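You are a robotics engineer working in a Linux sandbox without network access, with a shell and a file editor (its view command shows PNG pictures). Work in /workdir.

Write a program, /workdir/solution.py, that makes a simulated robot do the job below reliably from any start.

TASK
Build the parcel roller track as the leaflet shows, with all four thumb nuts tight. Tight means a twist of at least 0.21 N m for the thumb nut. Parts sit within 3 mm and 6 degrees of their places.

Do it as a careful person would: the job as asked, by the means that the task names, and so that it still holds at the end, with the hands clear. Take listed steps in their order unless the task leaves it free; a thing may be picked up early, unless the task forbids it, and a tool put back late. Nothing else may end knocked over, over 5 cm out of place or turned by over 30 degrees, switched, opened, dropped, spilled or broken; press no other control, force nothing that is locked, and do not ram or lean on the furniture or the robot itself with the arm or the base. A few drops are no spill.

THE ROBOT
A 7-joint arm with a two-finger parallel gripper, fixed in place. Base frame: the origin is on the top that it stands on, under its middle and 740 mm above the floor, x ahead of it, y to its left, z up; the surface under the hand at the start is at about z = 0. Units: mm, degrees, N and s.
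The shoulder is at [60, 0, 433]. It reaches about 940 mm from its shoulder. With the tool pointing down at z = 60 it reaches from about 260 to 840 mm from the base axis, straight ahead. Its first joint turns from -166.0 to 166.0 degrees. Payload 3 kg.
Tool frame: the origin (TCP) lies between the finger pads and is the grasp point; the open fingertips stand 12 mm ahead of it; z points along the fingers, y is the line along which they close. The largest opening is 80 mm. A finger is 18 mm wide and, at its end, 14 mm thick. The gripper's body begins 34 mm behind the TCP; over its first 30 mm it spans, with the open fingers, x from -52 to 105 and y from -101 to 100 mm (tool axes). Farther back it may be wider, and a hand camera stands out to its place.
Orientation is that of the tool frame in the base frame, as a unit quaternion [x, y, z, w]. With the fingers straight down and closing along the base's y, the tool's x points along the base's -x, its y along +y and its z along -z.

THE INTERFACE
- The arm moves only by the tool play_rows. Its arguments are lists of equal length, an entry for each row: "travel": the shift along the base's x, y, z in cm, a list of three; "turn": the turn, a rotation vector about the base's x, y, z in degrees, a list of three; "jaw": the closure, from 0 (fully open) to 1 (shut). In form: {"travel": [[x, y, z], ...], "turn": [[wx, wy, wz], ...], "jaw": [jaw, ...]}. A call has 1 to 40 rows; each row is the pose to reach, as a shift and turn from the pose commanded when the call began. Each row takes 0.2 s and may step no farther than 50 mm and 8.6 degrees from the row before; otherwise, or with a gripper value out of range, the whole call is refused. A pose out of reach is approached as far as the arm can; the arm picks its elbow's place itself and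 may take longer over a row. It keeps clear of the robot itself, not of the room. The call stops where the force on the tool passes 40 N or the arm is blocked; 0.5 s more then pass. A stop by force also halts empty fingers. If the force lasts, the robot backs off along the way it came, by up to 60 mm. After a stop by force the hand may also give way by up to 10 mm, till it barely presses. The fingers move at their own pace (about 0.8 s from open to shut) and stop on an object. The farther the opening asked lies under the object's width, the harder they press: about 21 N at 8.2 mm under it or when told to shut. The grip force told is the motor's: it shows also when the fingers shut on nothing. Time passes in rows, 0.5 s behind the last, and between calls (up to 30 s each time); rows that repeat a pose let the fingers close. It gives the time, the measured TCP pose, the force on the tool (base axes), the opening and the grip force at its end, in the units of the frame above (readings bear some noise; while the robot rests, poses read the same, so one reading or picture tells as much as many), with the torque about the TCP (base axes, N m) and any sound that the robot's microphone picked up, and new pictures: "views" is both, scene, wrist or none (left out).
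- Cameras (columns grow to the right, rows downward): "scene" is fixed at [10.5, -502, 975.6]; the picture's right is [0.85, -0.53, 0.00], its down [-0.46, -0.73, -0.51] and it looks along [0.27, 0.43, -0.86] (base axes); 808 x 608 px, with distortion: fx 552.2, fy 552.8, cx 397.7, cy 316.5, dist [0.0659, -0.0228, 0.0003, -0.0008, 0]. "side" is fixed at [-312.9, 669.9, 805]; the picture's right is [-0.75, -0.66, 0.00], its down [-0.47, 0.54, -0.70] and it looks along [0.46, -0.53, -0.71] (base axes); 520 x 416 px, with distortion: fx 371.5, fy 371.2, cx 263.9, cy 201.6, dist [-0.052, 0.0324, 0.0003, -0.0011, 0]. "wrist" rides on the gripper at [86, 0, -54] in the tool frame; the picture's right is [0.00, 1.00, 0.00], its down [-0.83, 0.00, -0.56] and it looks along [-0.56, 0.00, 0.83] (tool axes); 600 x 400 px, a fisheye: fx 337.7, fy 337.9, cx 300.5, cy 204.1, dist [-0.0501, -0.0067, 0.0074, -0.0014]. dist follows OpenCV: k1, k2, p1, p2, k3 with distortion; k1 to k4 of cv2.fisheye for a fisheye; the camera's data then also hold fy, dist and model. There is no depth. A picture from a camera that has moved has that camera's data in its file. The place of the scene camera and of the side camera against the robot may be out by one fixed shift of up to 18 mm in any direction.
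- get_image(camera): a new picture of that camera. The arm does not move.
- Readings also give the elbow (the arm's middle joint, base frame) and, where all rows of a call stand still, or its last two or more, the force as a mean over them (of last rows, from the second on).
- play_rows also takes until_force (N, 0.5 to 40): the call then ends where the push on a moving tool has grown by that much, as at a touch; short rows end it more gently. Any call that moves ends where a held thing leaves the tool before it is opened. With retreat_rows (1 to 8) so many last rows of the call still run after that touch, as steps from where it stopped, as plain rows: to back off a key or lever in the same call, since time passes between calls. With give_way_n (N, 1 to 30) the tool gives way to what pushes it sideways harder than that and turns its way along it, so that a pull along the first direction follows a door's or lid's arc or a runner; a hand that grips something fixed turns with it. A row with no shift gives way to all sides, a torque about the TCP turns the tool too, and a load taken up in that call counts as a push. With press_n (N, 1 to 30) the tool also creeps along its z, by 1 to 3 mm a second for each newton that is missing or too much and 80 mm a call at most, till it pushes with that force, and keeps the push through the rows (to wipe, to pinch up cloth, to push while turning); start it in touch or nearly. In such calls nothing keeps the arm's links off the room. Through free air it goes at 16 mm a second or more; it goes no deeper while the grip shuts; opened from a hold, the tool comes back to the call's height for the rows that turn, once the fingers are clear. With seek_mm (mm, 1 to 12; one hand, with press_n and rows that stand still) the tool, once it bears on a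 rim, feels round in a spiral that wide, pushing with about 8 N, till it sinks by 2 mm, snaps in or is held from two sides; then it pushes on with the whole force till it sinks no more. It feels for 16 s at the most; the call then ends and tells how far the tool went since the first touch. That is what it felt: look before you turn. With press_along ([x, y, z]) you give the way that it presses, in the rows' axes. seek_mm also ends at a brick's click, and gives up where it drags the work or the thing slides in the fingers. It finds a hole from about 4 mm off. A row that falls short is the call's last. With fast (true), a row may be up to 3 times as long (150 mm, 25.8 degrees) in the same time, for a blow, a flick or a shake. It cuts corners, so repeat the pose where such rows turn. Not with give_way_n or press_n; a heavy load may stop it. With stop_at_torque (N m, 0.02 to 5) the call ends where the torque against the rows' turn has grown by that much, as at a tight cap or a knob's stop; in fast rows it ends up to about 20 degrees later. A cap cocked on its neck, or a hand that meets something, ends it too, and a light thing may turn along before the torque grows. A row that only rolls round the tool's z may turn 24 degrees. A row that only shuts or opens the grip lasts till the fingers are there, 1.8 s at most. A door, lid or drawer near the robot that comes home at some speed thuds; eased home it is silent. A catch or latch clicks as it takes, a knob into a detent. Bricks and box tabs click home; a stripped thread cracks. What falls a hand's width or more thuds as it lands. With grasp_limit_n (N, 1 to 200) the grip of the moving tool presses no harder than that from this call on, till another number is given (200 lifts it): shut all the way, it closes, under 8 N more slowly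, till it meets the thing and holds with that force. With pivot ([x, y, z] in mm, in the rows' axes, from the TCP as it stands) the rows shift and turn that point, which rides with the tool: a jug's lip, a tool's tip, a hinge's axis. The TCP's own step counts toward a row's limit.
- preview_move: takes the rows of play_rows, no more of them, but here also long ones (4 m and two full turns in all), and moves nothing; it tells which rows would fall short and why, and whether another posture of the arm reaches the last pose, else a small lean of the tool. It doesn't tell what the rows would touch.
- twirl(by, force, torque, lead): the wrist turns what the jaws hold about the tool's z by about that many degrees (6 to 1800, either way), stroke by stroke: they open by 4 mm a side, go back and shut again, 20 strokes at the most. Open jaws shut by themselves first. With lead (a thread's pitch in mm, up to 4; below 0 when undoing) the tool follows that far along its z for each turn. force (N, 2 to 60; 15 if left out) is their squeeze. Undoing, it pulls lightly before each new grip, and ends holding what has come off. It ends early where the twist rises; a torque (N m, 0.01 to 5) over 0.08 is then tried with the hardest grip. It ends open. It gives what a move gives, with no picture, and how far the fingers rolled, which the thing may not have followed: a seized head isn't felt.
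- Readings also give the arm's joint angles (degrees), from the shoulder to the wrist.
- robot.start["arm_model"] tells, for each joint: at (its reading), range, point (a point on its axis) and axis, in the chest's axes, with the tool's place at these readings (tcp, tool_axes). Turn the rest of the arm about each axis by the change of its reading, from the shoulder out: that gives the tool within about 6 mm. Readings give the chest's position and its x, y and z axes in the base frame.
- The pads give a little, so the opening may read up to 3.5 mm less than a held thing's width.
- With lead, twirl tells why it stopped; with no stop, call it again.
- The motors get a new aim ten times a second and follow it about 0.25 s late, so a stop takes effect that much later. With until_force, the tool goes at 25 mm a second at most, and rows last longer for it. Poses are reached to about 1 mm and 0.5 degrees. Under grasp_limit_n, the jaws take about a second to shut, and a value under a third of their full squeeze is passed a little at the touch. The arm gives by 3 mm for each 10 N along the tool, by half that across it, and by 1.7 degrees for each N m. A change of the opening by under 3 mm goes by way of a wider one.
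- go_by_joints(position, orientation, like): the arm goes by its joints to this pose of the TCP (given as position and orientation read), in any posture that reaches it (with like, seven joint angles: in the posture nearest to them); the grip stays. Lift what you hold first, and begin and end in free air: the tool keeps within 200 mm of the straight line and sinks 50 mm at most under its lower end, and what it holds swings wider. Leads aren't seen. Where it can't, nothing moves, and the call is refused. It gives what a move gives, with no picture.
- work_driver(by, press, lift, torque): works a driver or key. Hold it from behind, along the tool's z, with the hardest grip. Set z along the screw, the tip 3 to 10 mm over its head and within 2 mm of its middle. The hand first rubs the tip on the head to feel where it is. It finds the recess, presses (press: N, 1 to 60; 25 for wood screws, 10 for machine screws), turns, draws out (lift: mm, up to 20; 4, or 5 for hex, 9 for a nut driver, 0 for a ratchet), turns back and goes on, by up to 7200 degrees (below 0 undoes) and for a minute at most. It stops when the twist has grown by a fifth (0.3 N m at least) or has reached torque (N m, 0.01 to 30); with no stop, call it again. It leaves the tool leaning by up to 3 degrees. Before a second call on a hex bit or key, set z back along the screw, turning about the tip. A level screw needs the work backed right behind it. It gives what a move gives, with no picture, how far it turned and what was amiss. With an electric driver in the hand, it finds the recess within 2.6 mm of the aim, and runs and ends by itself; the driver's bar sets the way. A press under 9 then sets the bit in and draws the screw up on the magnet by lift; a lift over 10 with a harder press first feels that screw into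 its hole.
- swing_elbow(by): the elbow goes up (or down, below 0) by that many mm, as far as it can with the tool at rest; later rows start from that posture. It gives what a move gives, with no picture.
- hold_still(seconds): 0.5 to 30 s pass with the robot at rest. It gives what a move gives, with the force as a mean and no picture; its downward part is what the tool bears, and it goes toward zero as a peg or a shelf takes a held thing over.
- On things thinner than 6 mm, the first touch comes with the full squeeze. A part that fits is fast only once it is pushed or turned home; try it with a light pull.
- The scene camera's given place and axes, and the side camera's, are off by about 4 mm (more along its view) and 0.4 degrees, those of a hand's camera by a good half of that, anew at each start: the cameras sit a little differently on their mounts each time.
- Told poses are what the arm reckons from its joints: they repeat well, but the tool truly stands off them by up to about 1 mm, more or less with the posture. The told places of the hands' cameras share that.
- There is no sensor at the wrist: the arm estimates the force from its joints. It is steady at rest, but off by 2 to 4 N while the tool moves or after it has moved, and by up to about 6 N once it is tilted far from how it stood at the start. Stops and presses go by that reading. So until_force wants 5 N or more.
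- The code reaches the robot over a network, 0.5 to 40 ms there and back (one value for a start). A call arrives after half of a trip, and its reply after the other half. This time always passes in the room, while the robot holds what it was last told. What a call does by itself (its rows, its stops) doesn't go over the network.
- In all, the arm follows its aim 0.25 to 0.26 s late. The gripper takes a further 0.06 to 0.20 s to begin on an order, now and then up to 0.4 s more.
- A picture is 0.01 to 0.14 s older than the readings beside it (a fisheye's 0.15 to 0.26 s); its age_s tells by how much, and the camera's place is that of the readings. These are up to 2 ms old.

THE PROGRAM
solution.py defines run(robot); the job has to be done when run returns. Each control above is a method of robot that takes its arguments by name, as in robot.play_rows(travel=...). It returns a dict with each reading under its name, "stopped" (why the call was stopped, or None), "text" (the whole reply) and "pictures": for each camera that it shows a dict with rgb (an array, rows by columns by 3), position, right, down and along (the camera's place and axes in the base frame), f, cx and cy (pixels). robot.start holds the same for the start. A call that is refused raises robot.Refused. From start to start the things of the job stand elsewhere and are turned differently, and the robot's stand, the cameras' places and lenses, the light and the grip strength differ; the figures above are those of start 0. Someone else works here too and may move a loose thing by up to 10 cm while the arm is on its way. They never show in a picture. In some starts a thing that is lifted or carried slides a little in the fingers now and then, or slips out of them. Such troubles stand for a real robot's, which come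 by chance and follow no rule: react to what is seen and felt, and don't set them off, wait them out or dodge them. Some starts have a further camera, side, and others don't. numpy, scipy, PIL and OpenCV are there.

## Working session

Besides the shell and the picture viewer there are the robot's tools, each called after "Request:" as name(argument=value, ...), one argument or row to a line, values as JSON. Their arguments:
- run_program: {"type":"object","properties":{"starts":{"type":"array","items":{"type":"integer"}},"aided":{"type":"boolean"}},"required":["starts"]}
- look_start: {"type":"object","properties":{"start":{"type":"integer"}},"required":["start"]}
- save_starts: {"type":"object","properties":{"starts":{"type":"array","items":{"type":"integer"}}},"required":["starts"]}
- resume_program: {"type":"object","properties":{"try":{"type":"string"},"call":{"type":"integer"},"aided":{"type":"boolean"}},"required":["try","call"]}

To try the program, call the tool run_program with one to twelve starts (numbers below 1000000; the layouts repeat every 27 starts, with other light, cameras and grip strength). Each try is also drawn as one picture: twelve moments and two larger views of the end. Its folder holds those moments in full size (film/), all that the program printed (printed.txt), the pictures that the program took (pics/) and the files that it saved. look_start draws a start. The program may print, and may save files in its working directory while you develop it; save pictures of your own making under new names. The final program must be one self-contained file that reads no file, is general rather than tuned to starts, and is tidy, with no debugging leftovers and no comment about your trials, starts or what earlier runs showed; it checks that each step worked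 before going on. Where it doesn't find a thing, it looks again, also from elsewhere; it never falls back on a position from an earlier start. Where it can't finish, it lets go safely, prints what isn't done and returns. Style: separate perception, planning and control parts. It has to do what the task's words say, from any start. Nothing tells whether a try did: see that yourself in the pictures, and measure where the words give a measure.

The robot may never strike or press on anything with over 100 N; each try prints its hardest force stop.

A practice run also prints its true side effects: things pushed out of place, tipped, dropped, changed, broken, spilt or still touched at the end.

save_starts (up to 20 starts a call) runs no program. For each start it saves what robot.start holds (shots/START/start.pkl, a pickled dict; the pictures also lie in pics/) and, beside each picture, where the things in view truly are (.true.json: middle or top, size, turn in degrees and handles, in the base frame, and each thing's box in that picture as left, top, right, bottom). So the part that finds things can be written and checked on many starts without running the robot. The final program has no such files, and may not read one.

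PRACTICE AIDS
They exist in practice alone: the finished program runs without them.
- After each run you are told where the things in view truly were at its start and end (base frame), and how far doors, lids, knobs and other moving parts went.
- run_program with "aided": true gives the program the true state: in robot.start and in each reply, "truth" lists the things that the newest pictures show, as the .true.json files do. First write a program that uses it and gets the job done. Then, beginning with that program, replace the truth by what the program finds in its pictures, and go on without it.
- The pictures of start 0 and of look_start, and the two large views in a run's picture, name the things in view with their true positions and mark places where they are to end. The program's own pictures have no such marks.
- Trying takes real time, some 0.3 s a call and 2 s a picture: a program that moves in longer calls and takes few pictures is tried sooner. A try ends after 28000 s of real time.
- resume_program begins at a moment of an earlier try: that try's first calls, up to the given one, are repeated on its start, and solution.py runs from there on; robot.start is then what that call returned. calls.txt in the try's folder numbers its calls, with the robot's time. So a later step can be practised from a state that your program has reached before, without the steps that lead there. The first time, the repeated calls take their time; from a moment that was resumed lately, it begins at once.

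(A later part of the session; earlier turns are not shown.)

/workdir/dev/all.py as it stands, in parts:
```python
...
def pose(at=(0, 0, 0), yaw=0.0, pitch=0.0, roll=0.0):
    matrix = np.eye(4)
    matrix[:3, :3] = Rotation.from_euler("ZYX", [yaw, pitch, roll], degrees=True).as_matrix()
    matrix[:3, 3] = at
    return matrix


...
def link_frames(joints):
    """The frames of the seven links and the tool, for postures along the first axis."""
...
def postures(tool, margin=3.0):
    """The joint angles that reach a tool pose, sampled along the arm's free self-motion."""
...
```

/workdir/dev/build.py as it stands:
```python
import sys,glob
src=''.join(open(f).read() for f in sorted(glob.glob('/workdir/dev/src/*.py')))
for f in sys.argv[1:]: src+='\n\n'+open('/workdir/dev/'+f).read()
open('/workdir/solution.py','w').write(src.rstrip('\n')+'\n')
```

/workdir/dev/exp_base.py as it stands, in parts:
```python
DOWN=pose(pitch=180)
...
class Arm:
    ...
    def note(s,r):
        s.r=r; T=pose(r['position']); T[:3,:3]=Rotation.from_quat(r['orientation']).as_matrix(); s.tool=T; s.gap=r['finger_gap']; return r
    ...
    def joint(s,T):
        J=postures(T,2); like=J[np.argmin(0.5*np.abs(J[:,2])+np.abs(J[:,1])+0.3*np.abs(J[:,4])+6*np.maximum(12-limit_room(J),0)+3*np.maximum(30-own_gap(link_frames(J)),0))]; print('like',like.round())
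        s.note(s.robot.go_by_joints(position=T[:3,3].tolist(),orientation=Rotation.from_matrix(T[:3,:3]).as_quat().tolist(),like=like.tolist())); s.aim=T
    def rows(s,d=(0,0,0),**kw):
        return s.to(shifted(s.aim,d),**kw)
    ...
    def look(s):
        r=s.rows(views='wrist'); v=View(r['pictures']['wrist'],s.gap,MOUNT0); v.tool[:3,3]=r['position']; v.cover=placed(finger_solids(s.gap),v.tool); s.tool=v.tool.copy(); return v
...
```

```bash
cd /workdir/dev; cat > exp5.py <<'EOF'
def run(robot):
    a=Arm(robot)
    a.joint(pose((400,300,280))@DOWN)
    T=pose((380,170,170))@DOWN
    J=postures(T,2); q=J[np.argmin(np.abs(J[:,2])+np.abs(J[:,4]))]
    for j7,op in ((20,80),(110,80),(65,40),(-25,20),(-70,0),(-115,30),(-160,80),(-200,80)):
        q[6]=j7; T=link_frames(q)[7][0]
        a.note(robot.go_by_joints(position=T[:3,3].tolist(),orientation=Rotation.from_matrix(T[:3,:3]).as_quat().tolist(),like=q.tolist())); a.aim=T
        a.rows(opening=op,hold=1); a.look(); print(a.r['position'],a.gap,a.r['joint angles'])
EOF
python3 build.py exp_base.py exp5.py
```

```text
(no output)
```

Request:
run_program(
  starts=[0,28],
)

```text
start 0: the program ran to its end; ended at 32 s after 25 calls; force stops 0; side effects: none; picture: runs/013_start0/film.png
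truly, at the start (base frame, mm): track frame middle [315.0, 135.0, 45.0], turned -90.0 degrees; steel roller middle [93.0, 267.0, 15.0], turned 166.0 degrees; steel roller middle [260.0, 450.0, 23.0], turned 0.0 degrees; steel roller middle [65.0, 454.0, 15.0], turned -20.0 degrees; steel roller middle [360.0, 450.0, 23.0], turned 0.0 degrees; brake roller middle [460.0, 450.0, 23.0], turned 0.0 degrees; steel roller middle [410.0, 450.0, 23.0], turned 0.0 degrees; brake roller middle [606.0, 499.0, 15.0], turned 113.0 degrees; end stop middle [335.0, 590.0, 33.0], turned -90.0 degrees; keeper bar middle [370.0, -92.0, 20.0], turned 0.0 degrees; guide rail middle [370.0, -176.0, 24.0], turned 0.0 degrees; keeper bar middle [370.0, -134.0, 20.0], turned 0.0 degrees; guide rail middle [370.0, -218.0, 24.0], turned 0.0 degrees; spacer middle [612.0, -312.0, 10.0], turned 106.0 degrees; spacer middle [144.0, -360.0, 10.0], turned -75.0 degrees; spacer middle [347.0, -298.0, 18.0], turned 135.0 degrees
truly, at the end (base frame, mm): track frame middle [315.0, 135.0, 45.0], turned -90.0 degrees; steel roller middle [93.0, 267.0, 15.0], turned 166.0 degrees; steel roller middle [260.0, 450.0, 23.0], turned 0.0 degrees; steel roller middle [65.0, 454.0, 15.0], turned -20.0 degrees; steel roller middle [360.0, 450.0, 23.0], turned 0.0 degrees; brake roller middle [460.0, 450.0, 23.0], turned 0.0 degrees; steel roller middle [410.0, 450.0, 23.0], turned 0.0 degrees; brake roller middle [606.0, 499.0, 15.0], turned 113.0 degrees; end stop middle [335.0, 590.0, 33.0], turned -90.0 degrees; keeper bar middle [370.0, -92.0, 20.0], turned 0.0 degrees; guide rail middle [370.0, -176.0, 24.0], turned 0.0 degrees; keeper bar middle [370.0, -134.0, 20.0], turned 0.0 degrees; guide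 rail middle [370.0, -218.0, 24.0], turned 0.0 degrees; spacer middle [612.0, -312.0, 10.0], turned 106.0 degrees; spacer middle [144.0, -360.0, 10.0], turned -75.0 degrees; spacer middle [347.0, -298.0, 18.0], turned 135.0 degrees
like [ 44.  -1.  -2. 146.  -0.  36.  42.]
[380.0, 169.9, 170.1] 80.0 [28.4, 6.6, -0.4, 162.1, 0.3, 11.3, 19.7]
[380.1, 169.8, 169.8] 80.0 [30.2, 6.7, -1.9, 162.1, 1.8, 11.1, 108.7]
[380.0, 169.7, 169.5] 40.2 [28.8, 6.7, -0.9, 162.2, -0.3, 10.9, 65.1]
[380.0, 169.8, 169.9] 19.9 [27.3, 6.6, 0.6, 162.2, 0.3, 10.9, -25.2]
[379.9, 169.9, 169.7] 0.0 [25.9, 6.7, 1.8, 162.3, -1.5, 10.8, -68.9]
[379.7, 170.0, 169.9] 30.0 [23.9, 6.6, 3.5, 162.0, -2.7, 11.5, -112.9]
[379.7, 170.1, 169.6] 80.0 [25.5, 6.7, 2.1, 162.1, -1.4, 11.2, -159.1]
[379.9, 170.2, 169.5] 80.0 [22.3, 6.7, 5.0, 162.1, -2.4, 11.1, -198.5]

start 28: the program ran to its end; ended at 32 s after 25 calls; force stops 0; side effects: none; picture: runs/013_start28/film.png
truly, at the start (base frame, mm): track frame middle [302.0, 137.0, 45.0], turned -84.0 degrees; steel roller middle [328.0, 687.0, 15.0], turned -52.0 degrees; steel roller middle [158.0, 451.0, 15.0], turned 3.0 degrees; steel roller middle [310.0, 450.0, 23.0], turned 0.0 degrees; steel roller middle [360.0, 450.0, 23.0], turned 0.0 degrees; brake roller middle [460.0, 450.0, 23.0], turned 0.0 degrees; steel roller middle [410.0, 450.0, 23.0], turned 0.0 degrees; brake roller middle [516.0, 602.0, 15.0], turned 116.0 degrees; end stop middle [335.0, 590.0, 33.0], turned -90.0 degrees; keeper bar middle [370.0, -92.0, 20.0], turned 0.0 degrees; guide rail middle [370.0, -176.0, 24.0], turned 0.0 degrees; keeper bar middle [370.0, -134.0, 20.0], turned 0.0 degrees; guide rail middle [369.0, -212.0, 24.0], turned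 0.0 degrees; spacer middle [265.0, -311.0, 18.0], turned 62.0 degrees; spacer middle [236.0, -414.0, 10.0], turned 165.0 degrees; spacer middle [588.0, -301.0, 10.0], turned -62.0 degrees
truly, at the end (base frame, mm): track frame middle [302.0, 137.0, 45.0], turned -84.0 degrees; steel roller middle [328.0, 687.0, 15.0], turned -52.0 degrees; steel roller middle [158.0, 451.0, 15.0], turned 3.0 degrees; steel roller middle [310.0, 450.0, 23.0], turned 0.0 degrees; steel roller middle [360.0, 450.0, 23.0], turned 0.0 degrees; brake roller middle [460.0, 450.0, 23.0], turned 0.0 degrees; steel roller middle [410.0, 450.0, 23.0], turned 0.0 degrees; brake roller middle [516.0, 602.0, 15.0], turned 116.0 degrees; end stop middle [335.0, 590.0, 33.0], turned -90.0 degrees; keeper bar middle [370.0, -92.0, 20.0], turned 0.0 degrees; guide rail middle [370.0, -176.0, 24.0], turned 0.0 degrees; keeper bar middle [370.0, -134.0, 20.0], turned 0.0 degrees; guide rail middle [369.0, -212.0, 24.0], turned 0.0 degrees; spacer middle [265.0, -311.0, 18.0], turned 62.0 degrees; spacer middle [236.0, -414.0, 10.0], turned 165.0 degrees; spacer middle [588.0, -301.0, 10.0], turned -62.0 degrees
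like [ 44.  -1.  -2. 146.  -0.  36.  42.]
[380.0, 169.8, 169.7] 80.0 [30.5, 6.7, -2.2, 162.1, 0.9, 11.3, 19.3]
[380.2, 169.6, 169.8] 80.0 [33.2, 6.7, -4.7, 162.1, 1.7, 11.2, 109.0]
[380.1, 170.0, 169.7] 40.0 [25.2, 6.7, 2.4, 162.1, -1.6, 11.0, 66.2]
[379.9, 170.0, 169.9] 20.0 [27.1, 6.6, 0.8, 162.0, 0.2, 11.5, -25.2]
[379.9, 170.2, 169.8] 0.0 [25.7, 6.7, 2.1, 162.2, -0.6, 11.0, -69.7]
[379.8, 170.4, 169.5] 30.0 [23.6, 6.7, 3.8, 162.1, -3.0, 11.2, -112.7]
[380.0, 170.3, 169.7] 79.8 [21.5, 6.7, 5.7, 162.1, -3.1, 11.1, -157.9]
[380.2, 169.7, 169.6] 79.8 [25.3, 6.7, 2.2, 162.1, -1.8, 11.1, -198.7]
```

```bash
cd /workdir; ls; ls dev dev/src; wc -l dev/src/*.py
```

```text
dev
pics
runs
shots
solution.py
start0
v
dev:
all.py
build.py
cal.py
cal0.pkl
cal0b.pkl
dims.py
exp1.py
exp2.py
exp3.py
exp4.py
exp5.py
exp_base.py
geo.py
kin0.py
lib.py
mini.py
mont.py
rooms.pkl
src
t1.py
t2.py
t3.py
t4.py
t5.py
t6.py
truth.py
util.py

dev/src:
00_head.py
10_geometry.py
20_models.py
30_views.py
35_charts.py
50_kinematics.py
   18 dev/src/00_head.py
  208 dev/src/10_geometry.py
  101 dev/src/20_models.py
  176 dev/src/30_views.py
   93 dev/src/35_charts.py
  119 dev/src/50_kinematics.py
  715 total
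```

```bash
cd /workdir/dev; cat src/00_head.py src/10_geometry.py src/20_models.py
```

```text
"""Builds the parcel roller track: rollers, end stop, keeper bars, spacers, guide rails, nuts.

The file has five parts: geometry, the parts' models, perception, planning and control.
Lengths are in mm, angles in degrees, and poses are 4 x 4 matrices in the robot's base frame.
"""
import itertools
from dataclasses import dataclass, field

import cv2
import numpy as np
from scipy import ndimage
from scipy.spatial.transform import Rotation


class Trouble(Exception):
    """A step did not work out; the message says why."""


# ======================================================================================
# Geometry
# ======================================================================================

def pose(at=(0, 0, 0), yaw=0.0, pitch=0.0, roll=0.0):
    matrix = np.eye(4)
    matrix[:3, :3] = Rotation.from_euler("ZYX", [yaw, pitch, roll], degrees=True).as_matrix()
    matrix[:3, 3] = at
    return matrix


def twist(vector):
    """The pose of a shift (first three numbers) and a rotation vector (last three)."""
    matrix = np.eye(4)
    matrix[:3, :3] = cv2.Rodrigues(np.radians(np.asarray(vector[3:], float)))[0]
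    matrix[:3, 3] = vector[:3]
    return matrix


def rotation_vector(matrix):
    return Rotation.from_matrix(matrix[:3, :3]).as_rotvec(degrees=True)


def inverse(matrix):
    return np.linalg.inv(matrix)


def apply(matrix, points):
    return np.asarray(points, float) @ matrix[:3, :3].T + matrix[:3, 3]


def shifted(matrix, by):
    moved = matrix.copy()
    moved[:3, 3] += by
    return moved


def raised(matrix, height):
    return shifted(matrix, (0, 0, height))


def heading(vector):
    return float(np.degrees(np.arctan2(vector[1], vector[0])))


def wrapped(angle, period=360.0):
    return (angle + period / 2) % period - period / 2


def length(vectors):
    return np.linalg.norm(vectors, axis=-1)


def unit(vectors):
    return vectors / np.maximum(length(vectors), 1e-9)[..., None]


def apart(first, second):
    """The horizontal distance of two poses."""
    return float(length(first[:2, 3] - second[:2, 3]))


def line_samples(start, end, step):
    """Points along a straight edge, and the edge's direction at each of them."""
    count = max(1, int(length(end - start) / step))
    share = (np.arange(count)[:, None] + 0.5) / count
    return start + share * (end - start), np.tile(unit(end - start), (count, 1))


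def slab_span(start, direction, half):
    """The stretch of the rays start + t * direction that lies within +-half."""
    direction = np.where(np.abs(direction) < 1e-9, 1e-9, direction)
    first, second = (-half - start) / direction, (half - start) / direction
    return np.minimum(first, second), np.maximum(first, second)


class Solid:
    """A convex body; subclasses describe it in its own axes."""

    def __init__(self, frame, half):
        self.frame, self.half = frame, np.asarray(half, float)
        self.to_local = inverse(frame)

    def moved(self, matrix):
        return type(self)(matrix @ self.frame, self.half)

    def grown(self, by):
        return type(self)(self.frame, self.half + by)

    def distance(self, points):
        excess = self.excess(apply(self.to_local, points))
        return length(np.maximum(excess, 0)) + np.minimum(excess.max(axis=-1), 0)

    def hides(self, eye, points):
        """Which of the points lie behind the body as seen from the eye."""
        start = apply(self.to_local, eye)
        direction = apply(self.to_local, points) - start
        enter, leave = self.span(start, direction)
        return np.minimum(leave, 1.0) - np.maximum(enter, 0.0) > 0.3 / length(direction)

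    def edges(self, eye, step):
        """Points and directions on the edges that face the eye."""
        pieces = self.local_edges(apply(self.to_local, eye), step)
        if not pieces:
            return np.zeros((0, 3)), np.zeros((0, 3))
        points, directions = (np.vstack(column) for column in zip(*pieces))
        return apply(self.frame, points), directions @ self.frame[:3, :3].T


class Box(Solid):
    @classmethod
    def spanning(cls, x, y, z):
        limits = np.array([x, y, z], float)
        return cls(pose(limits.mean(axis=1)), np.ptp(limits, axis=1) / 2)

    def excess(self, points):
        return np.abs(points) - self.half

    def span(self, start, direction):
        enter, leave = slab_span(start, direction, self.half)
        return enter.max(axis=-1), leave.min(axis=-1)

    def local_edges(self, eye, step):
        pieces = []
        for axis, signs in itertools.product(range(3), itertools.product((-1, 1), repeat=2)):
            across = [other for other in range(3) if other != axis]
            if (eye[across] * signs > self.half[across]).any():
                start, end = -self.half, self.half.copy()
                start[across] = end[across] = self.half[across] * signs
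                pieces.append(line_samples(start, end, step))
        return pieces


class Rod(Solid):
    """A cylinder along its z; half holds the radius twice, then half the length."""

    @classmethod
    def upright(cls, radius, z, at=(0, 0)):
        return cls(pose((*at, np.mean(z))), (radius, radius, np.ptp(z) / 2))

    @classmethod
    def along_x(cls, radius, x):
        return cls(pose((np.mean(x), 0, 0), pitch=90), (radius, radius, np.ptp(x) / 2))

    def excess(self, points):
        return np.stack([length(points[..., :2]) - self.half[0],
                         np.abs(points[..., 2]) - self.half[2]], axis=-1)

    def span(self, start, direction):
        square = np.maximum((direction[..., :2] ** 2).sum(axis=-1), 1e-9)
        middle = -(direction[..., :2] @ start[:2]) / square
        spread = middle ** 2 - (start[:2] @ start[:2] - self.half[0] ** 2) / square
        spread = np.sqrt(np.maximum(spread, 0))
        enter, leave = slab_span(start[2], direction[..., 2], self.half[2])
        return np.maximum(enter, middle - spread), np.minimum(leave, middle + spread)

    def rim(self, side, step):
        count = max(12, int(2 * np.pi * self.half[0] / step))
        angle = np.arange(count) * 2 * np.pi / count
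        cos, sin = np.cos(angle), np.sin(angle)
        return (np.c_[cos, sin, np.full(count, side)] * self.half,
                np.c_[-sin, cos, np.zeros(count)])

    def local_edges(self, eye, step):
        radius, pieces = self.half[0], []
        for side in (-1, 1):
            points, directions = self.rim(side, step)
            seen = (eye[2] * side > self.half[2]) | (points[:, :2] @ eye[:2] > radius ** 2)
            pieces.append((points[seen], directions[seen]))
            if length(eye[:2]) > 1.5 * radius:
                angle = np.arctan2(eye[1], eye[0]) + side * np.arccos(radius / length(eye[:2]))
                foot = np.array([np.cos(angle), np.sin(angle), -1]) * self.half
                pieces.append(line_samples(foot, foot * (1, 1, -1), step))
        return pieces


class Bore(Rod):
    """A through hole: it shows its near rim and neither hides nor blocks anything."""

    def distance(self, points):
        return np.full(np.shape(points)[:-1], np.inf)

    def hides(self, eye, points):
        return np.zeros(len(points), bool)

    def local_edges(self, eye, step):
        return [self.rim(np.sign(eye[2]), step)] if abs(eye[2]) > self.half[2] else []


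def placed(solids, matrix):
    return [solid.moved(matrix) for solid in solids]


def hidden(solids, eye, points):
    mask = np.zeros(len(points), bool)
    for solid in solids:
        mask |= solid.hides(eye, points)
    return mask


def gap(solids, centres, radii):
    """The least distance of spheres (last but one axis) from the solids."""
    least = np.full(np.shape(centres)[:-2], np.inf)
    for solid in solids:
        least = np.minimum(least, (solid.distance(centres) - radii).min(axis=-1))
    return least


# ======================================================================================
# The parts in their own axes: x runs along a part, and the fingers close along its y
# ======================================================================================

def ramp(value, low, high):
    return np.clip((value - low) / (high - low), 0, 1)


def excess_of(colours, weights):
    """A colour difference, relative to the colour's brightness."""
    return colours @ np.array(weights, np.float32) / (colours.max(axis=-1) + 12)


def blue(colours):
    return ramp(excess_of(colours, (-1, 0, 1)), 0.12, 0.30)


def green(colours):
    return ramp(np.minimum(excess_of(colours, (-1, 1, 0)), excess_of(colours, (0, 1, -1))),
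                0.10, 0.25)


def red(colours):
    return ramp(excess_of(colours, (1, -1, 0)), 0.36, 0.48)


def yellow(colours):
    return ramp(excess_of(colours, (0, 1, -1)), 0.32, 0.48)


@dataclass(eq=False)
class Model:
    """A part's solids and the colour to look for; lines are edges that no solid accounts for."""
    name: str
    solids: list
    tint: object = None
    step: float = 3.0
    lines: list = field(default_factory=list)

    def edges(self, eye):
        pieces = [solid.edges(eye, self.step) for solid in self.solids]
        pieces += [line_samples(*np.array(line, float), self.step) for line in self.lines]
        points, directions = (np.vstack(column) for column in zip(*pieces))
        seen = ~hidden([solid.grown(-0.05) for solid in self.solids], eye, points)
        return points[seen], directions[seen]


def roller_model(name, tint):
    return Model(name, [Rod.along_x(15, (-64.5, 64.5)), Rod.along_x(3.6, (64.5, 78)),
                        Rod.along_x(3.6, (-78, -64.5))], tint, 2.5)


def bar_model(name, thickness, tint):
    z = (-thickness / 2, thickness / 2)
    return Model(name, [Box.spanning((-185, 185), (-9.5, 9.5), z), Bore.upright(4.7, z, (172, 0)),
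                        Bore.upright(4.7, z, (-172, 0))], tint)


def ring_model(name, radius, bore, height):
    z = (-height / 2, height / 2)
    return Model(name, [Rod.upright(radius, z), Bore.upright(bore, z)], None, 1.5)


STEEL_ROLLER = roller_model("steel roller", None)
BRAKE_ROLLER = roller_model("brake roller", green)
END_STOP = Model("end stop", [Box.spanning((-62, 62), (-4, 4), (-25, 25)),
                              Box.spanning((62, 78), (-4, 4), (-25, -16)),
                              Box.spanning((-78, -62), (-4, 4), (-25, -16))], red, 2.5)
KEEPER_BAR = bar_model("keeper bar", 4, None)
GUIDE_RAIL = bar_model("guide rail", 12, yellow)
SPACER = ring_model("spacer", 9, 4.4, 20)
THUMB_NUT = ring_model("thumb nut", 14, 4.1, 12)

RAIL_TOP, STUD_TOP = 40.0, 90.0
STUDS = list(itertools.product((-172, 172), (-78, 78)))
NOTCHES = [-140 + 42 * index for index in range(7)] + [147]


def frame_model():
    """The frame: x points to its red end."""
    solids = [Box.spanning((-185, 185), y, (4, RAIL_TOP)) for y in ((-88, -68), (68, 88))]
    solids += [Box.spanning((x - 15, x + 15), (-68, 68), (4, 11.5)) for x in (-165, 0, 165)]
    solids += [Rod.upright(3.95, (RAIL_TOP, STUD_TOP), stud) for stud in STUDS]
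    lines = [((x + lip, 68.5 * side, RAIL_TOP), (x + lip, 79 * side, RAIL_TOP))
             for x, lip, side in itertools.product(NOTCHES, (-6.4, 6.4), (-1, 1))]
    return Model("frame", solids, None, 3.0, lines)


FRAME = frame_model()


def finger_solids(opening):
    """The fingers in the tool's axes, a little oversize."""
    solids = []
    for side in (-1, 1):
        inner = side * opening / 2
        solids.append(Box.spanning((-10, 10), sorted((inner - side * 0.5, inner + side * 15)), (-9, 12)))
        solids.append(Box.spanning((-12, 12), sorted((inner + side * 2, inner + side * 30)), (-45, -7)))
    return solids
```

```bash
cd /workdir/dev; cat src/30_views.py src/35_charts.py
```

```text
# ======================================================================================
# Perception: pictures, and fitting a model's edges to them
# ======================================================================================

CAMERA_MOUNT = pose((85.7, 0, -55.5), pitch=-34.24) @ pose(yaw=90)


class View:
    """One picture of the hand camera, with the pose of the tool that took it."""

    def __init__(self, picture, opening, mount=CAMERA_MOUNT):
        told = pose(picture["position"])
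        axes = np.array([picture[name] for name in ("right", "down", "along")]).T
        told[:3, :3] = Rotation.from_matrix(axes).as_matrix()
        self.tool = told @ inverse(CAMERA_MOUNT)
        self.mount, self.opening = mount, opening
        self.focal = np.array([picture["f"], picture.get("fy", picture["f"])])
        self.centre = np.array([picture["cx"], picture["cy"]])
        self.distortion = np.array(picture["dist"][:4])
        self.image = np.asarray(picture["rgb"], np.float32)[..., :3]
        self.size = np.array(self.image.shape[1::-1])
        self.cover = placed(finger_solids(opening), self.tool)

    @property
    def eye(self):
        return apply(self.tool, self.mount[:3, 3])

    def project(self, points, mount=None):
        camera = self.tool @ (self.mount if mount is None else mount)
        local = (np.asarray(points) - camera[:3, 3]) @ camera[:3, :3]
        off_axis = np.maximum(length(local[..., :2]), 1e-9)
        angle = np.minimum(np.arctan2(off_axis, local[..., 2]), 1.4)
        bent = angle * np.polyval([*self.distortion[::-1], 1.0], angle ** 2)
        return local[..., :2] * (bent / off_axis)[..., None] * self.focal + self.centre

    def shows(self, points, cover=(), border=4):
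        """Which points are inside the picture and not hidden by the fingers or by cover."""
        pixels = self.project(points)
        inside = ((pixels > border) & (pixels < self.size - 1 - border)).all(axis=-1)
        inside &= (length(pixels - self.centre) < 335) & (pixels[..., 1] < self.size[1] - 25)
        inside[inside] = ~hidden([*self.cover, *cover], self.eye, points[inside])
        return inside

    def colours(self, pixels):
        grid = np.asarray(pixels, np.float32).reshape(len(pixels), -1, 2)
        found = cv2.remap(self.image, grid, None, cv2.INTER_LINEAR,
                          borderMode=cv2.BORDER_REPLICATE)
        return found.reshape(*np.shape(pixels)[:-1], 3)


class Trace:
    """Sample points on a model's visible edges in one view, and the contrast across them."""

    STEP = 0.5

    def __init__(self, view, model, where, reach, cover=()):
        self.view, self.reach = view, reach
        eye = apply(inverse(where), view.eye)
        points, directions = model.edges(eye)
        seen = view.shows(apply(where, points), cover)
        self.points = points[seen]
        self.pixels = view.project(apply(where, self.points))
        ahead = view.project(apply(where, self.points + 0.1 * directions[seen]))
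        self.tangents = unit(ahead - self.pixels)
        self.normals = self.tangents[:, ::-1] * (-1, 1)
        self.offsets = np.arange(-reach, reach + 0.01, self.STEP)
        self.contrast, self.strength = self.measure(model.tint)

    def measure(self, tint):
        if not len(self.points):
            return np.zeros((2, 0, len(self.offsets)))
        across = np.arange(-self.reach - 2, self.reach + 2.01, self.STEP)
        line = self.pixels[:, None] + across[:, None] * self.normals[:, None]
        colours = np.mean([self.view.colours(line + slide * self.tangents[:, None])
                           for slide in (-1.2, 0, 1.2)], axis=0)
        contrast = length(colours[:, 6:-2] - colours[:, 2:-6])
        relative = contrast / (length(colours[:, 4:-4]) + 40)
        strength = relative / (relative + 0.12)
        if tint is not None:
            share = tint(colours)
            strength *= 0.15 + 0.85 * np.maximum(share[:, 8:], share[:, :-8])
        return contrast, strength

    def shift(self, where, mount=None):
        """How far across their edges the points move in the picture at another pose."""
        moved = self.view.project(apply(where, self.points), mount) - self.pixels
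        return (moved * self.normals).sum(axis=-1)

    def nearest_edges(self):
        """For each point, the offset of the most likely edge in the picture, and its weight."""
        left, middle, right = self.contrast[:, :-2], self.contrast[:, 1:-1], self.contrast[:, 2:]
        merit = np.where((middle >= left) & (middle > right), self.strength[:, 1:-1], 0)
        nearness = np.exp(-(self.offsets[1:-1] / self.reach) ** 2)
        pick = np.arange(len(merit)), (merit * nearness).argmax(axis=1)
        curve = np.minimum(left[pick] - 2 * middle[pick] + right[pick], -1e-6)
        fine = np.clip(0.5 * (left[pick] - right[pick]) / curve, -0.5, 0.5)
        return self.offsets[1:-1][pick[1]] + fine * self.STEP, merit[pick]


@dataclass
class Fit:
    where: np.ndarray
    support: float
    spread: np.ndarray
    mount: np.ndarray = None


def slopes(trace, where, mount_too=False):
    """The points' shifts per mm and degree of the model's pose (and the camera's mount)."""
    steps = 0.05 * np.eye(6)
    columns = [trace.shift(where @ twist(step)) for step in steps]
    if mount_too:
        columns += [trace.shift(where, trace.view.mount @ twist(step)) for step in steps]
    return np.stack(columns, axis=1) / 0.05


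def robust_step(rows, offsets, weights, prior, drift, scale):
    """A least-squares step that discounts stray edges and is held back by a prior."""
    stiffness = np.diag(1 / np.maximum(prior, 1e-4) ** 2)
    step = np.zeros(len(prior))
    for width in np.array([3, 2, 1.4, 1, 1]) * scale:
        trust = weights / (1 + ((offsets - rows @ step) / width) ** 2) ** 2
        normal = rows.T @ (rows * trust[:, None]) + stiffness
        step = np.linalg.solve(normal, rows.T @ (trust * offsets) - stiffness @ drift)
    return step, np.sqrt(np.diag(np.linalg.inv(normal)))


def edge_support(traces):
    """The mean strength of the edges that lie where the model has them."""
    found = [trace.nearest_edges() for trace in traces if len(trace.points)]
    if not found:
        return 0.0
    offsets, weights = (np.concatenate(column) for column in zip(*found))
    return float(np.mean(weights * np.exp(-(offsets / 1.3) ** 2)))


def scan(model, where, views, extent, cover=()):
    """The best pose on a grid of shifts and turns; extent gives the range of each of the six."""
    probe = [Trace(view, model, where, 1, cover) for view in views]
    rows = [slopes(trace, where) for trace in probe]
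    if not sum(map(len, rows)):
        return where
    pixel_range = np.sqrt(np.mean(np.vstack(rows) ** 2, axis=0)) * extent
    counts = np.clip(np.ceil(pixel_range / 1.5), 0, 9).astype(int)
    grid = np.array(list(itertools.product(
        *[np.linspace(-size, size, 2 * count + 1) if count else [0.0]
          for size, count in zip(extent, counts)])), np.float32)
    blur = max(1.0, (pixel_range / np.maximum(counts, 1)).max() / 2) / Trace.STEP
    merit = np.zeros(len(grid))
    for view, row in zip(views, rows):
        if len(row):
            reach = int(min(60, (np.abs(row) @ extent).max() + 2))
            trace = Trace(view, model, where, reach, cover)
            strength = ndimage.gaussian_filter1d(trace.strength, blur, axis=1)
            for index in range(0, len(row), 1 + len(row) // 200):
                merit += np.interp(grid @ row[index], trace.offsets, strength[index])
    return where @ twist(grid[merit.argmax()])


def fit(model, where, views, prior, cover=(), reaches=(6, 4, 3, 2, 2)):
    """Moves the model onto the pictures' edges; prior tells how unsure each of the six is."""
    prior, drift = np.array(prior, float), np.zeros(6)
    spread = prior
    for reach in reaches:
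        traces = [Trace(view, model, where, reach, cover) for view in views]
        traces = [trace for trace in traces if len(trace.points)]
        if not traces:
            return Fit(where, 0.0, prior)
        rows = np.vstack([slopes(trace, where) for trace in traces])
        offsets, weights = (np.concatenate(column)
                            for column in zip(*[trace.nearest_edges() for trace in traces]))
        step, spread = robust_step(rows, offsets, weights, prior, drift, reach / 2.5)
        where, drift = where @ twist(step), drift + step
    return Fit(where, edge_support([Trace(view, model, where, 2, cover) for view in views]), spread)


# ======================================================================================
# Perception: charts of the table, and matching outlines on them
# ======================================================================================

def edge_field(colours):
    """Each pixel's edge strength (0 to 1), as a vector at twice the angle of its gradient."""
    levels = cv2.GaussianBlur(np.log(colours + 12), (0, 0), 0.8)
    across, down = (cv2.Sobel(levels, cv2.CV_32F, *order, scale=1 / 8) for order in ((1, 0), (0, 1)))
    vectors = np.stack([(across ** 2 - down ** 2).sum(axis=-1), 2 * (across * down).sum(axis=-1)], -1)
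    return vectors / ((across ** 2 + down ** 2).sum(axis=-1, keepdims=True) + 0.003)


class Chart:
    """A grid of cells on a level plane; its columns run along the origin's x, its rows along y."""

    def __init__(self, origin, half, cell):
        self.origin, self.cell = origin, cell
        x, y = np.meshgrid(*[np.arange(-size, size + 0.01, cell) for size in half])
        self.points = apply(origin, np.stack([x, y, np.zeros_like(x)], axis=-1))

    def mosaic(self, views, measure, cover=()):
        """The mean of measure(colours) over the views, the near and steep ones counting most.

        It also tells which cells any view shows.
        """
        size = self.points.shape[1::-1]
        total, weights = 0.0, np.zeros(size[::-1], np.float32)
        for view in views:
            coarse = self.points[1::3, 1::3]
            rays = coarse - view.eye
            weight = view.shows(coarse, cover) * (100 * np.abs(rays[..., 2]) / length(rays) ** 2) ** 4
            weight = cv2.resize(weight.astype(np.float32), size, interpolation=cv2.INTER_NEAREST)
            weight = cv2.erode(weight, np.ones((3, 3), np.uint8))
            if weight.any():
                values = measure(view.colours(view.project(self.points)))
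                total = total + np.atleast_3d(values) * weight[..., None]
                weights += weight
        return total / np.maximum(weights, 1e-12)[..., None], weights > 0

    def matches(self, layers, template, reach, yaws, count=1, spacing=0.0):
        """The best (score, pose) pairs of a template(x, y, yaw), which gives a kernel per layer."""
        cells = int(reach / self.cell) + 1
        x, y = np.meshgrid(*[np.arange(-cells, cells + 1) * self.cell] * 2)
        best, best_yaw = np.full(layers.shape[:2], -np.inf), np.zeros(layers.shape[:2])
        planes = cv2.split(np.float32(layers))
        for yaw in yaws:
            cos, sin = np.cos(np.radians(yaw)), np.sin(np.radians(yaw))
            kernels = template(cos * x + sin * y, cos * y - sin * x, yaw)
            score = sum(cv2.filter2D(plane, -1, np.float32(kernel), borderType=cv2.BORDER_CONSTANT)
                        for plane, kernel in zip(planes, kernels))
            best_yaw[score > best] = yaw
            best = np.maximum(best, score)
        peaks = np.argwhere(best == ndimage.maximum_filter(best, 1 + 2 * int(1 + spacing / self.cell)))
        peaks = sorted(map(tuple, peaks), key=lambda peak: -best[peak])[:count]
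        return [(float(best[peak]), pose(self.points[peak], heading(self.origin[:3, 0]) + best_yaw[peak]))
                for peak in peaks]


def mean_over(region):
    return region / max(region.sum(), 1e-9)


def oblong(x, y, half_length, half_width):
    return (np.abs(x) <= half_length) & (np.abs(y) <= half_width)


def outline_template(half_length, half_width, blur):
    """A rectangle's four sides, to be matched on an edge field."""
    def template(x, y, yaw):
        ends = np.exp(-((np.abs(x) - half_length) / blur) ** 2) * (np.abs(y) < half_width)
        sides = np.exp(-((np.abs(y) - half_width) / blur) ** 2) * (np.abs(x) < half_length)
        kernel = (ends - sides) / (ends + sides).sum()
        return kernel * np.cos(np.radians(2 * yaw)), kernel * np.sin(np.radians(2 * yaw))
    return template


def sweep(model, poses, views):
    """The one of many poses at which the model's lines lie best on the pictures' edges."""
    points, directions = (np.vstack(column) for column in zip(
        *[line_samples(*np.array(line, float), 40) for line in model.lines]))
    places, ahead = (np.einsum("nij,pj->npi", poses[:, :3, :3], spots) + poses[:, None, :3, 3]
                     for spots in (points, points + directions))
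    score = np.zeros(len(poses))
    for view in views:
        strengths = cv2.GaussianBlur(edge_field(view.image), (0, 0), 2.5)
        pixels = view.project(places)
        tangents = unit(view.project(ahead) - pixels)
        found = cv2.remap(strengths, np.float32(pixels), None, cv2.INTER_LINEAR)
        score -= (found[..., 0] * (tangents[..., 0] ** 2 - tangents[..., 1] ** 2)
                  + found[..., 1] * 2 * tangents[..., 0] * tangents[..., 1]).sum(axis=1)
    return poses[score.argmax()]
```

```bash
cd /workdir/dev; cat src/50_kinematics.py lib.py util.py truth.py build.py
```

```text
# ======================================================================================
# Planning: the arm's postures and paths
# ======================================================================================

SHOULDER = np.array([60.0, 0.0, 433.0])
LINKS = ((0, 0, 0), (0, 0, -90), (0, 316, 90), (82.5, 0, 90), (-82.5, 384, -90), (0, 0, 90),
         (88, 0, 90))
JOINT_SIGN = np.array([1, 1, 1, -1, 1, -1, 1])
JOINT_ZERO = np.array([0, 0, 0, 0, 0, 180, 0])
JOINT_RANGE = np.array([[-164, 164], [-99, 99], [-164, 164], [6, 174], [-164, 164], [-33, 179],
                        [-209, 119]])
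WRIST_TO_TOOL = pose((0, 0, 207), yaw=180)


def sphere_row(start, end, radius, count):
    return np.c_[np.linspace(start, end, count), np.full(count, radius)]


LINK_SPHERES = (
    (2, sphere_row((0, 0, -200), (0, 0, -70), 64, 3)),
    (3, sphere_row((0, 0, -55), (0, 0, 55), 64, 3)),
    (4, sphere_row((0, 0, -300), (0, 0, -220), 62, 2)),
    (4, sphere_row((0, 65, -170), (0, 85, -60), 38, 3)),
    (4, sphere_row((0, 75, 0), (0, 0, 0), 55, 2)),
    (6, sphere_row((0, 0, -35), (0, 0, 70), 50, 4)),
    (6, sphere_row((20, 35, 84), (45, 45, 84), 28, 2)),
)
HAND_SPHERES = np.vstack([
    sphere_row((0, -82, -53), (0, 82, -53), 22, 9),
    sphere_row((0, -76, -78), (0, 76, -78), 30, 5),
    [(90, 0, -60, 22), (60, 0, -80, 14), (-40, 0, -56, 18), (-40, 0, -76, 18)],
])
OWN_BASE = [
    Box.spanning((-200, 152), (-130, 178), (0, 102)),
    Rod.upright(78, (100, 300), SHOULDER[:2]),
    Rod.upright(66, (300, 433), SHOULDER[:2]),
    Box.spanning((-95, 60), (-95, 95), (100, 225)),
    Rod.upright(45, (100, 1500), (-155, 130)),
]


def link_frames(joints):
    """The frames of the seven links and the tool, for postures along the first axis."""
    angles = np.radians(np.atleast_2d(joints) * JOINT_SIGN + JOINT_ZERO)
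    frame, frames = pose(SHOULDER), []
    for (offset, rise, tilt), angle in zip(LINKS, angles.T):
        turn = np.tile(pose((0, 0, rise)), (len(angle), 1, 1))
        turn[:, 0, 0] = turn[:, 1, 1] = np.cos(angle)
        turn[:, 1, 0], turn[:, 0, 1] = np.sin(angle), -np.sin(angle)
        frame = frame @ pose((offset, 0, 0), roll=tilt) @ turn
        frames.append(frame)
    return frames + [frame @ WRIST_TO_TOOL]


def postures(tool, margin=3.0):
    """The joint angles that reach a tool pose, sampled along the arm's free self-motion."""
    def dot(first, second):
        return (first * second).sum(axis=-1)

    last = tool @ inverse(WRIST_TO_TOOL)
    q7 = np.radians(np.arange(JOINT_RANGE[6, 0], JOINT_RANGE[6, 1], 1.5))
    q7, branch = np.tile(q7, 2), np.repeat([-1, 1], len(q7))
    x6 = np.outer(np.cos(q7), last[:3, 0]) - np.outer(np.sin(q7), last[:3, 1])
    y6 = np.tile(-last[:3, 2], (len(q7), 1))
    z6 = np.cross(x6, y6)
    reach = last[:3, 3] - LINKS[6][0] * x6 - SHOULDER
    upper, fore, offset = LINKS[2][1], LINKS[4][1], LINKS[3][0]
    bones = np.hypot([upper, fore], offset)
    with np.errstate(invalid="ignore"):
        bend = np.arccos((dot(reach, reach) - bones @ bones) / (2 * bones.prod()))
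        q4 = -bend - np.arctan2(offset, [upper, fore]).sum()
        along = fore - offset * np.sin(q4) + upper * np.cos(q4)
        q6 = (np.arctan2(dot(reach, x6), dot(reach, y6))
              + branch * np.arccos(along / np.hypot(dot(reach, x6), dot(reach, y6))))
        z5 = np.sin(q6)[:, None] * x6 + np.cos(q6)[:, None] * y6
        x5 = np.cos(q6)[:, None] * x6 - np.sin(q6)[:, None] * y6
        x4 = -unit(reach - along[:, None] * z5)
        z4 = np.cross(x4, z5)
        q5 = np.arctan2(-dot(x5, z4), dot(x5, x4))
        z3 = np.sin(q4)[:, None] * x4 + np.cos(q4)[:, None] * z5
        x3 = np.cos(q4)[:, None] * x4 - np.sin(q4)[:, None] * z5
        found = []
        for side in (1, -1):
            q1 = np.arctan2(side * z3[:, 1], side * z3[:, 0])
            z2 = np.c_[-np.sin(q1), np.cos(q1), np.zeros(len(q1))]
            q3 = np.arctan2(dot(x3, z2), dot(x3, np.cross(z2, z3)))
            found.append(np.c_[q1, side * np.arccos(z3[:, 2]), q3, q4, q5, q6, q7])
        joints = (np.degrees(np.vstack(found)) - JOINT_ZERO) * JOINT_SIGN
        middle = JOINT_RANGE.mean(axis=1)
        joints = middle + wrapped(joints - middle)
        return joints[limit_room(joints) >= margin]


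def limit_room(joints):
    """How far the postures are from their nearest joint limit."""
    return np.minimum(joints - JOINT_RANGE[:, 0], JOINT_RANGE[:, 1] - joints).min(axis=-1)


def carried(frames, spheres):
    return np.einsum("nij,sj->nsi", frames[:, :3, :3], spheres[:, :3]) + frames[:, None, :3, 3]


def arm_spheres(frames, hand=HAND_SPHERES):
    """Centres and radii of spheres that cover the arm from the upper arm to the hand."""
    groups = LINK_SPHERES + ((7, hand),)
    return (np.concatenate([carried(frames[link], spheres) for link, spheres in groups], axis=1),
            np.concatenate([spheres[:, 3] for _, spheres in groups]))


def own_gap(frames, hand=HAND_SPHERES):
    """How far the wrist and the hand stay from the robot's base, shoulder and upper arm."""
    centres, radii = arm_spheres(frames, hand)
    trunk = np.vstack([sphere_row((0, 0, -60), (0, 0, 60), 64, 3), [(0, -110, 0, 62)]])
    outer, outer_radii = centres[:, 11:], radii[11:]
    between = length(outer[:, :, None] - carried(frames[1], trunk)[:, None])
    return np.minimum((between - outer_radii[:, None] - trunk[:, 3]).min(axis=(1, 2)),
                      gap(OWN_BASE, outer, outer_radii))


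import glob as _g
exec(compile(''.join(open(f).read() for f in sorted(_g.glob('/workdir/dev/src/*.py'))),'/workdir/dev/all.py','exec'))
open('/workdir/dev/all.py','w').write(''.join(open(f).read() for f in sorted(_g.glob('/workdir/dev/src/*.py'))))
np.set_printoptions(precision=2,suppress=True,linewidth=160)
from lib import *
import json,glob,pickle
def pic(path):
    p=json.load(open(path.replace('.png','.json'))); p['rgb']=cv2.imread(path)[:,:,::-1].copy(); return p
def save(n,im): cv2.imwrite('/workdir/v/'+n+'.png',np.ascontiguousarray(np.clip(im,0,255).astype(np.uint8)[:,:,::-1]))
def overlay(view,items,scale=2,cover=()):
    im=cv2.resize(np.clip(view.image,0,255).astype(np.uint8),None,fx=scale,fy=scale,interpolation=cv2.INTER_CUBIC)
    for model,where in items:
        t=Trace(view,model,where,2,cover)
        if not len(t.points): continue
        o,w=t.nearest_edges()
        for u,a,b in zip(t.pixels,o,w):
            cv2.circle(im,tuple((((u+0.5)*scale-0.5)*8).astype(int)),8,(0,255,0) if abs(a)<1 and b>0.25 else (255,0,0),-1,cv2.LINE_AA,3)
    return im
def grid(ims,cols):
    ims=list(ims)
    while len(ims)%cols: ims.append(ims[0]*0)
    return np.vstack([np.hstack(ims[i:i+cols]) for i in range(0,len(ims),cols)])
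def label(im,t):
    im=np.ascontiguousarray(np.clip(im,0,255).astype(np.uint8)); cv2.putText(im,str(t),(5,18),0,0.55,(255,0,255),2); return im
def ortho(v,frame,xr,yr,res):
    X,Y=np.meshgrid(np.arange(*xr,res),np.arange(*yr,res)); P=apply(frame,np.stack([X,Y,0*X],-1)); return v.colours(v.project(P))
from util import *
DOWN=pose(pitch=180)
def things(i):
    out={}
    for f in sorted(glob.glob(f'/workdir/shots/{i}/pics/*.true.json')):
        for t in json.load(open(f))['things']: out[(t['name'],tuple(t['centre']))]=t
    return list(out.values())
def frame_of(i):
    t=[t for t in things(i) if t['name']=='track frame'][0]; return pose((*t['centre'][:2],0),t['yaw'])
RUNS={int(d.split('start')[-1]):d for d in sorted(glob.glob('/workdir/runs/01[12]_start*')+glob.glob('/workdir/runs/005_*'))}
def ring(n):
    return [View(pic(f),80) for f in sorted(glob.glob(RUNS[n]+'/pics/*_wrist.png'))[1:]]
import sys,glob
src=''.join(open(f).read() for f in sorted(glob.glob('/workdir/dev/src/*.py')))
for f in sys.argv[1:]: src+='\n\n'+open('/workdir/dev/'+f).read()
open('/workdir/solution.py','w').write(src.rstrip('\n')+'\n')
```

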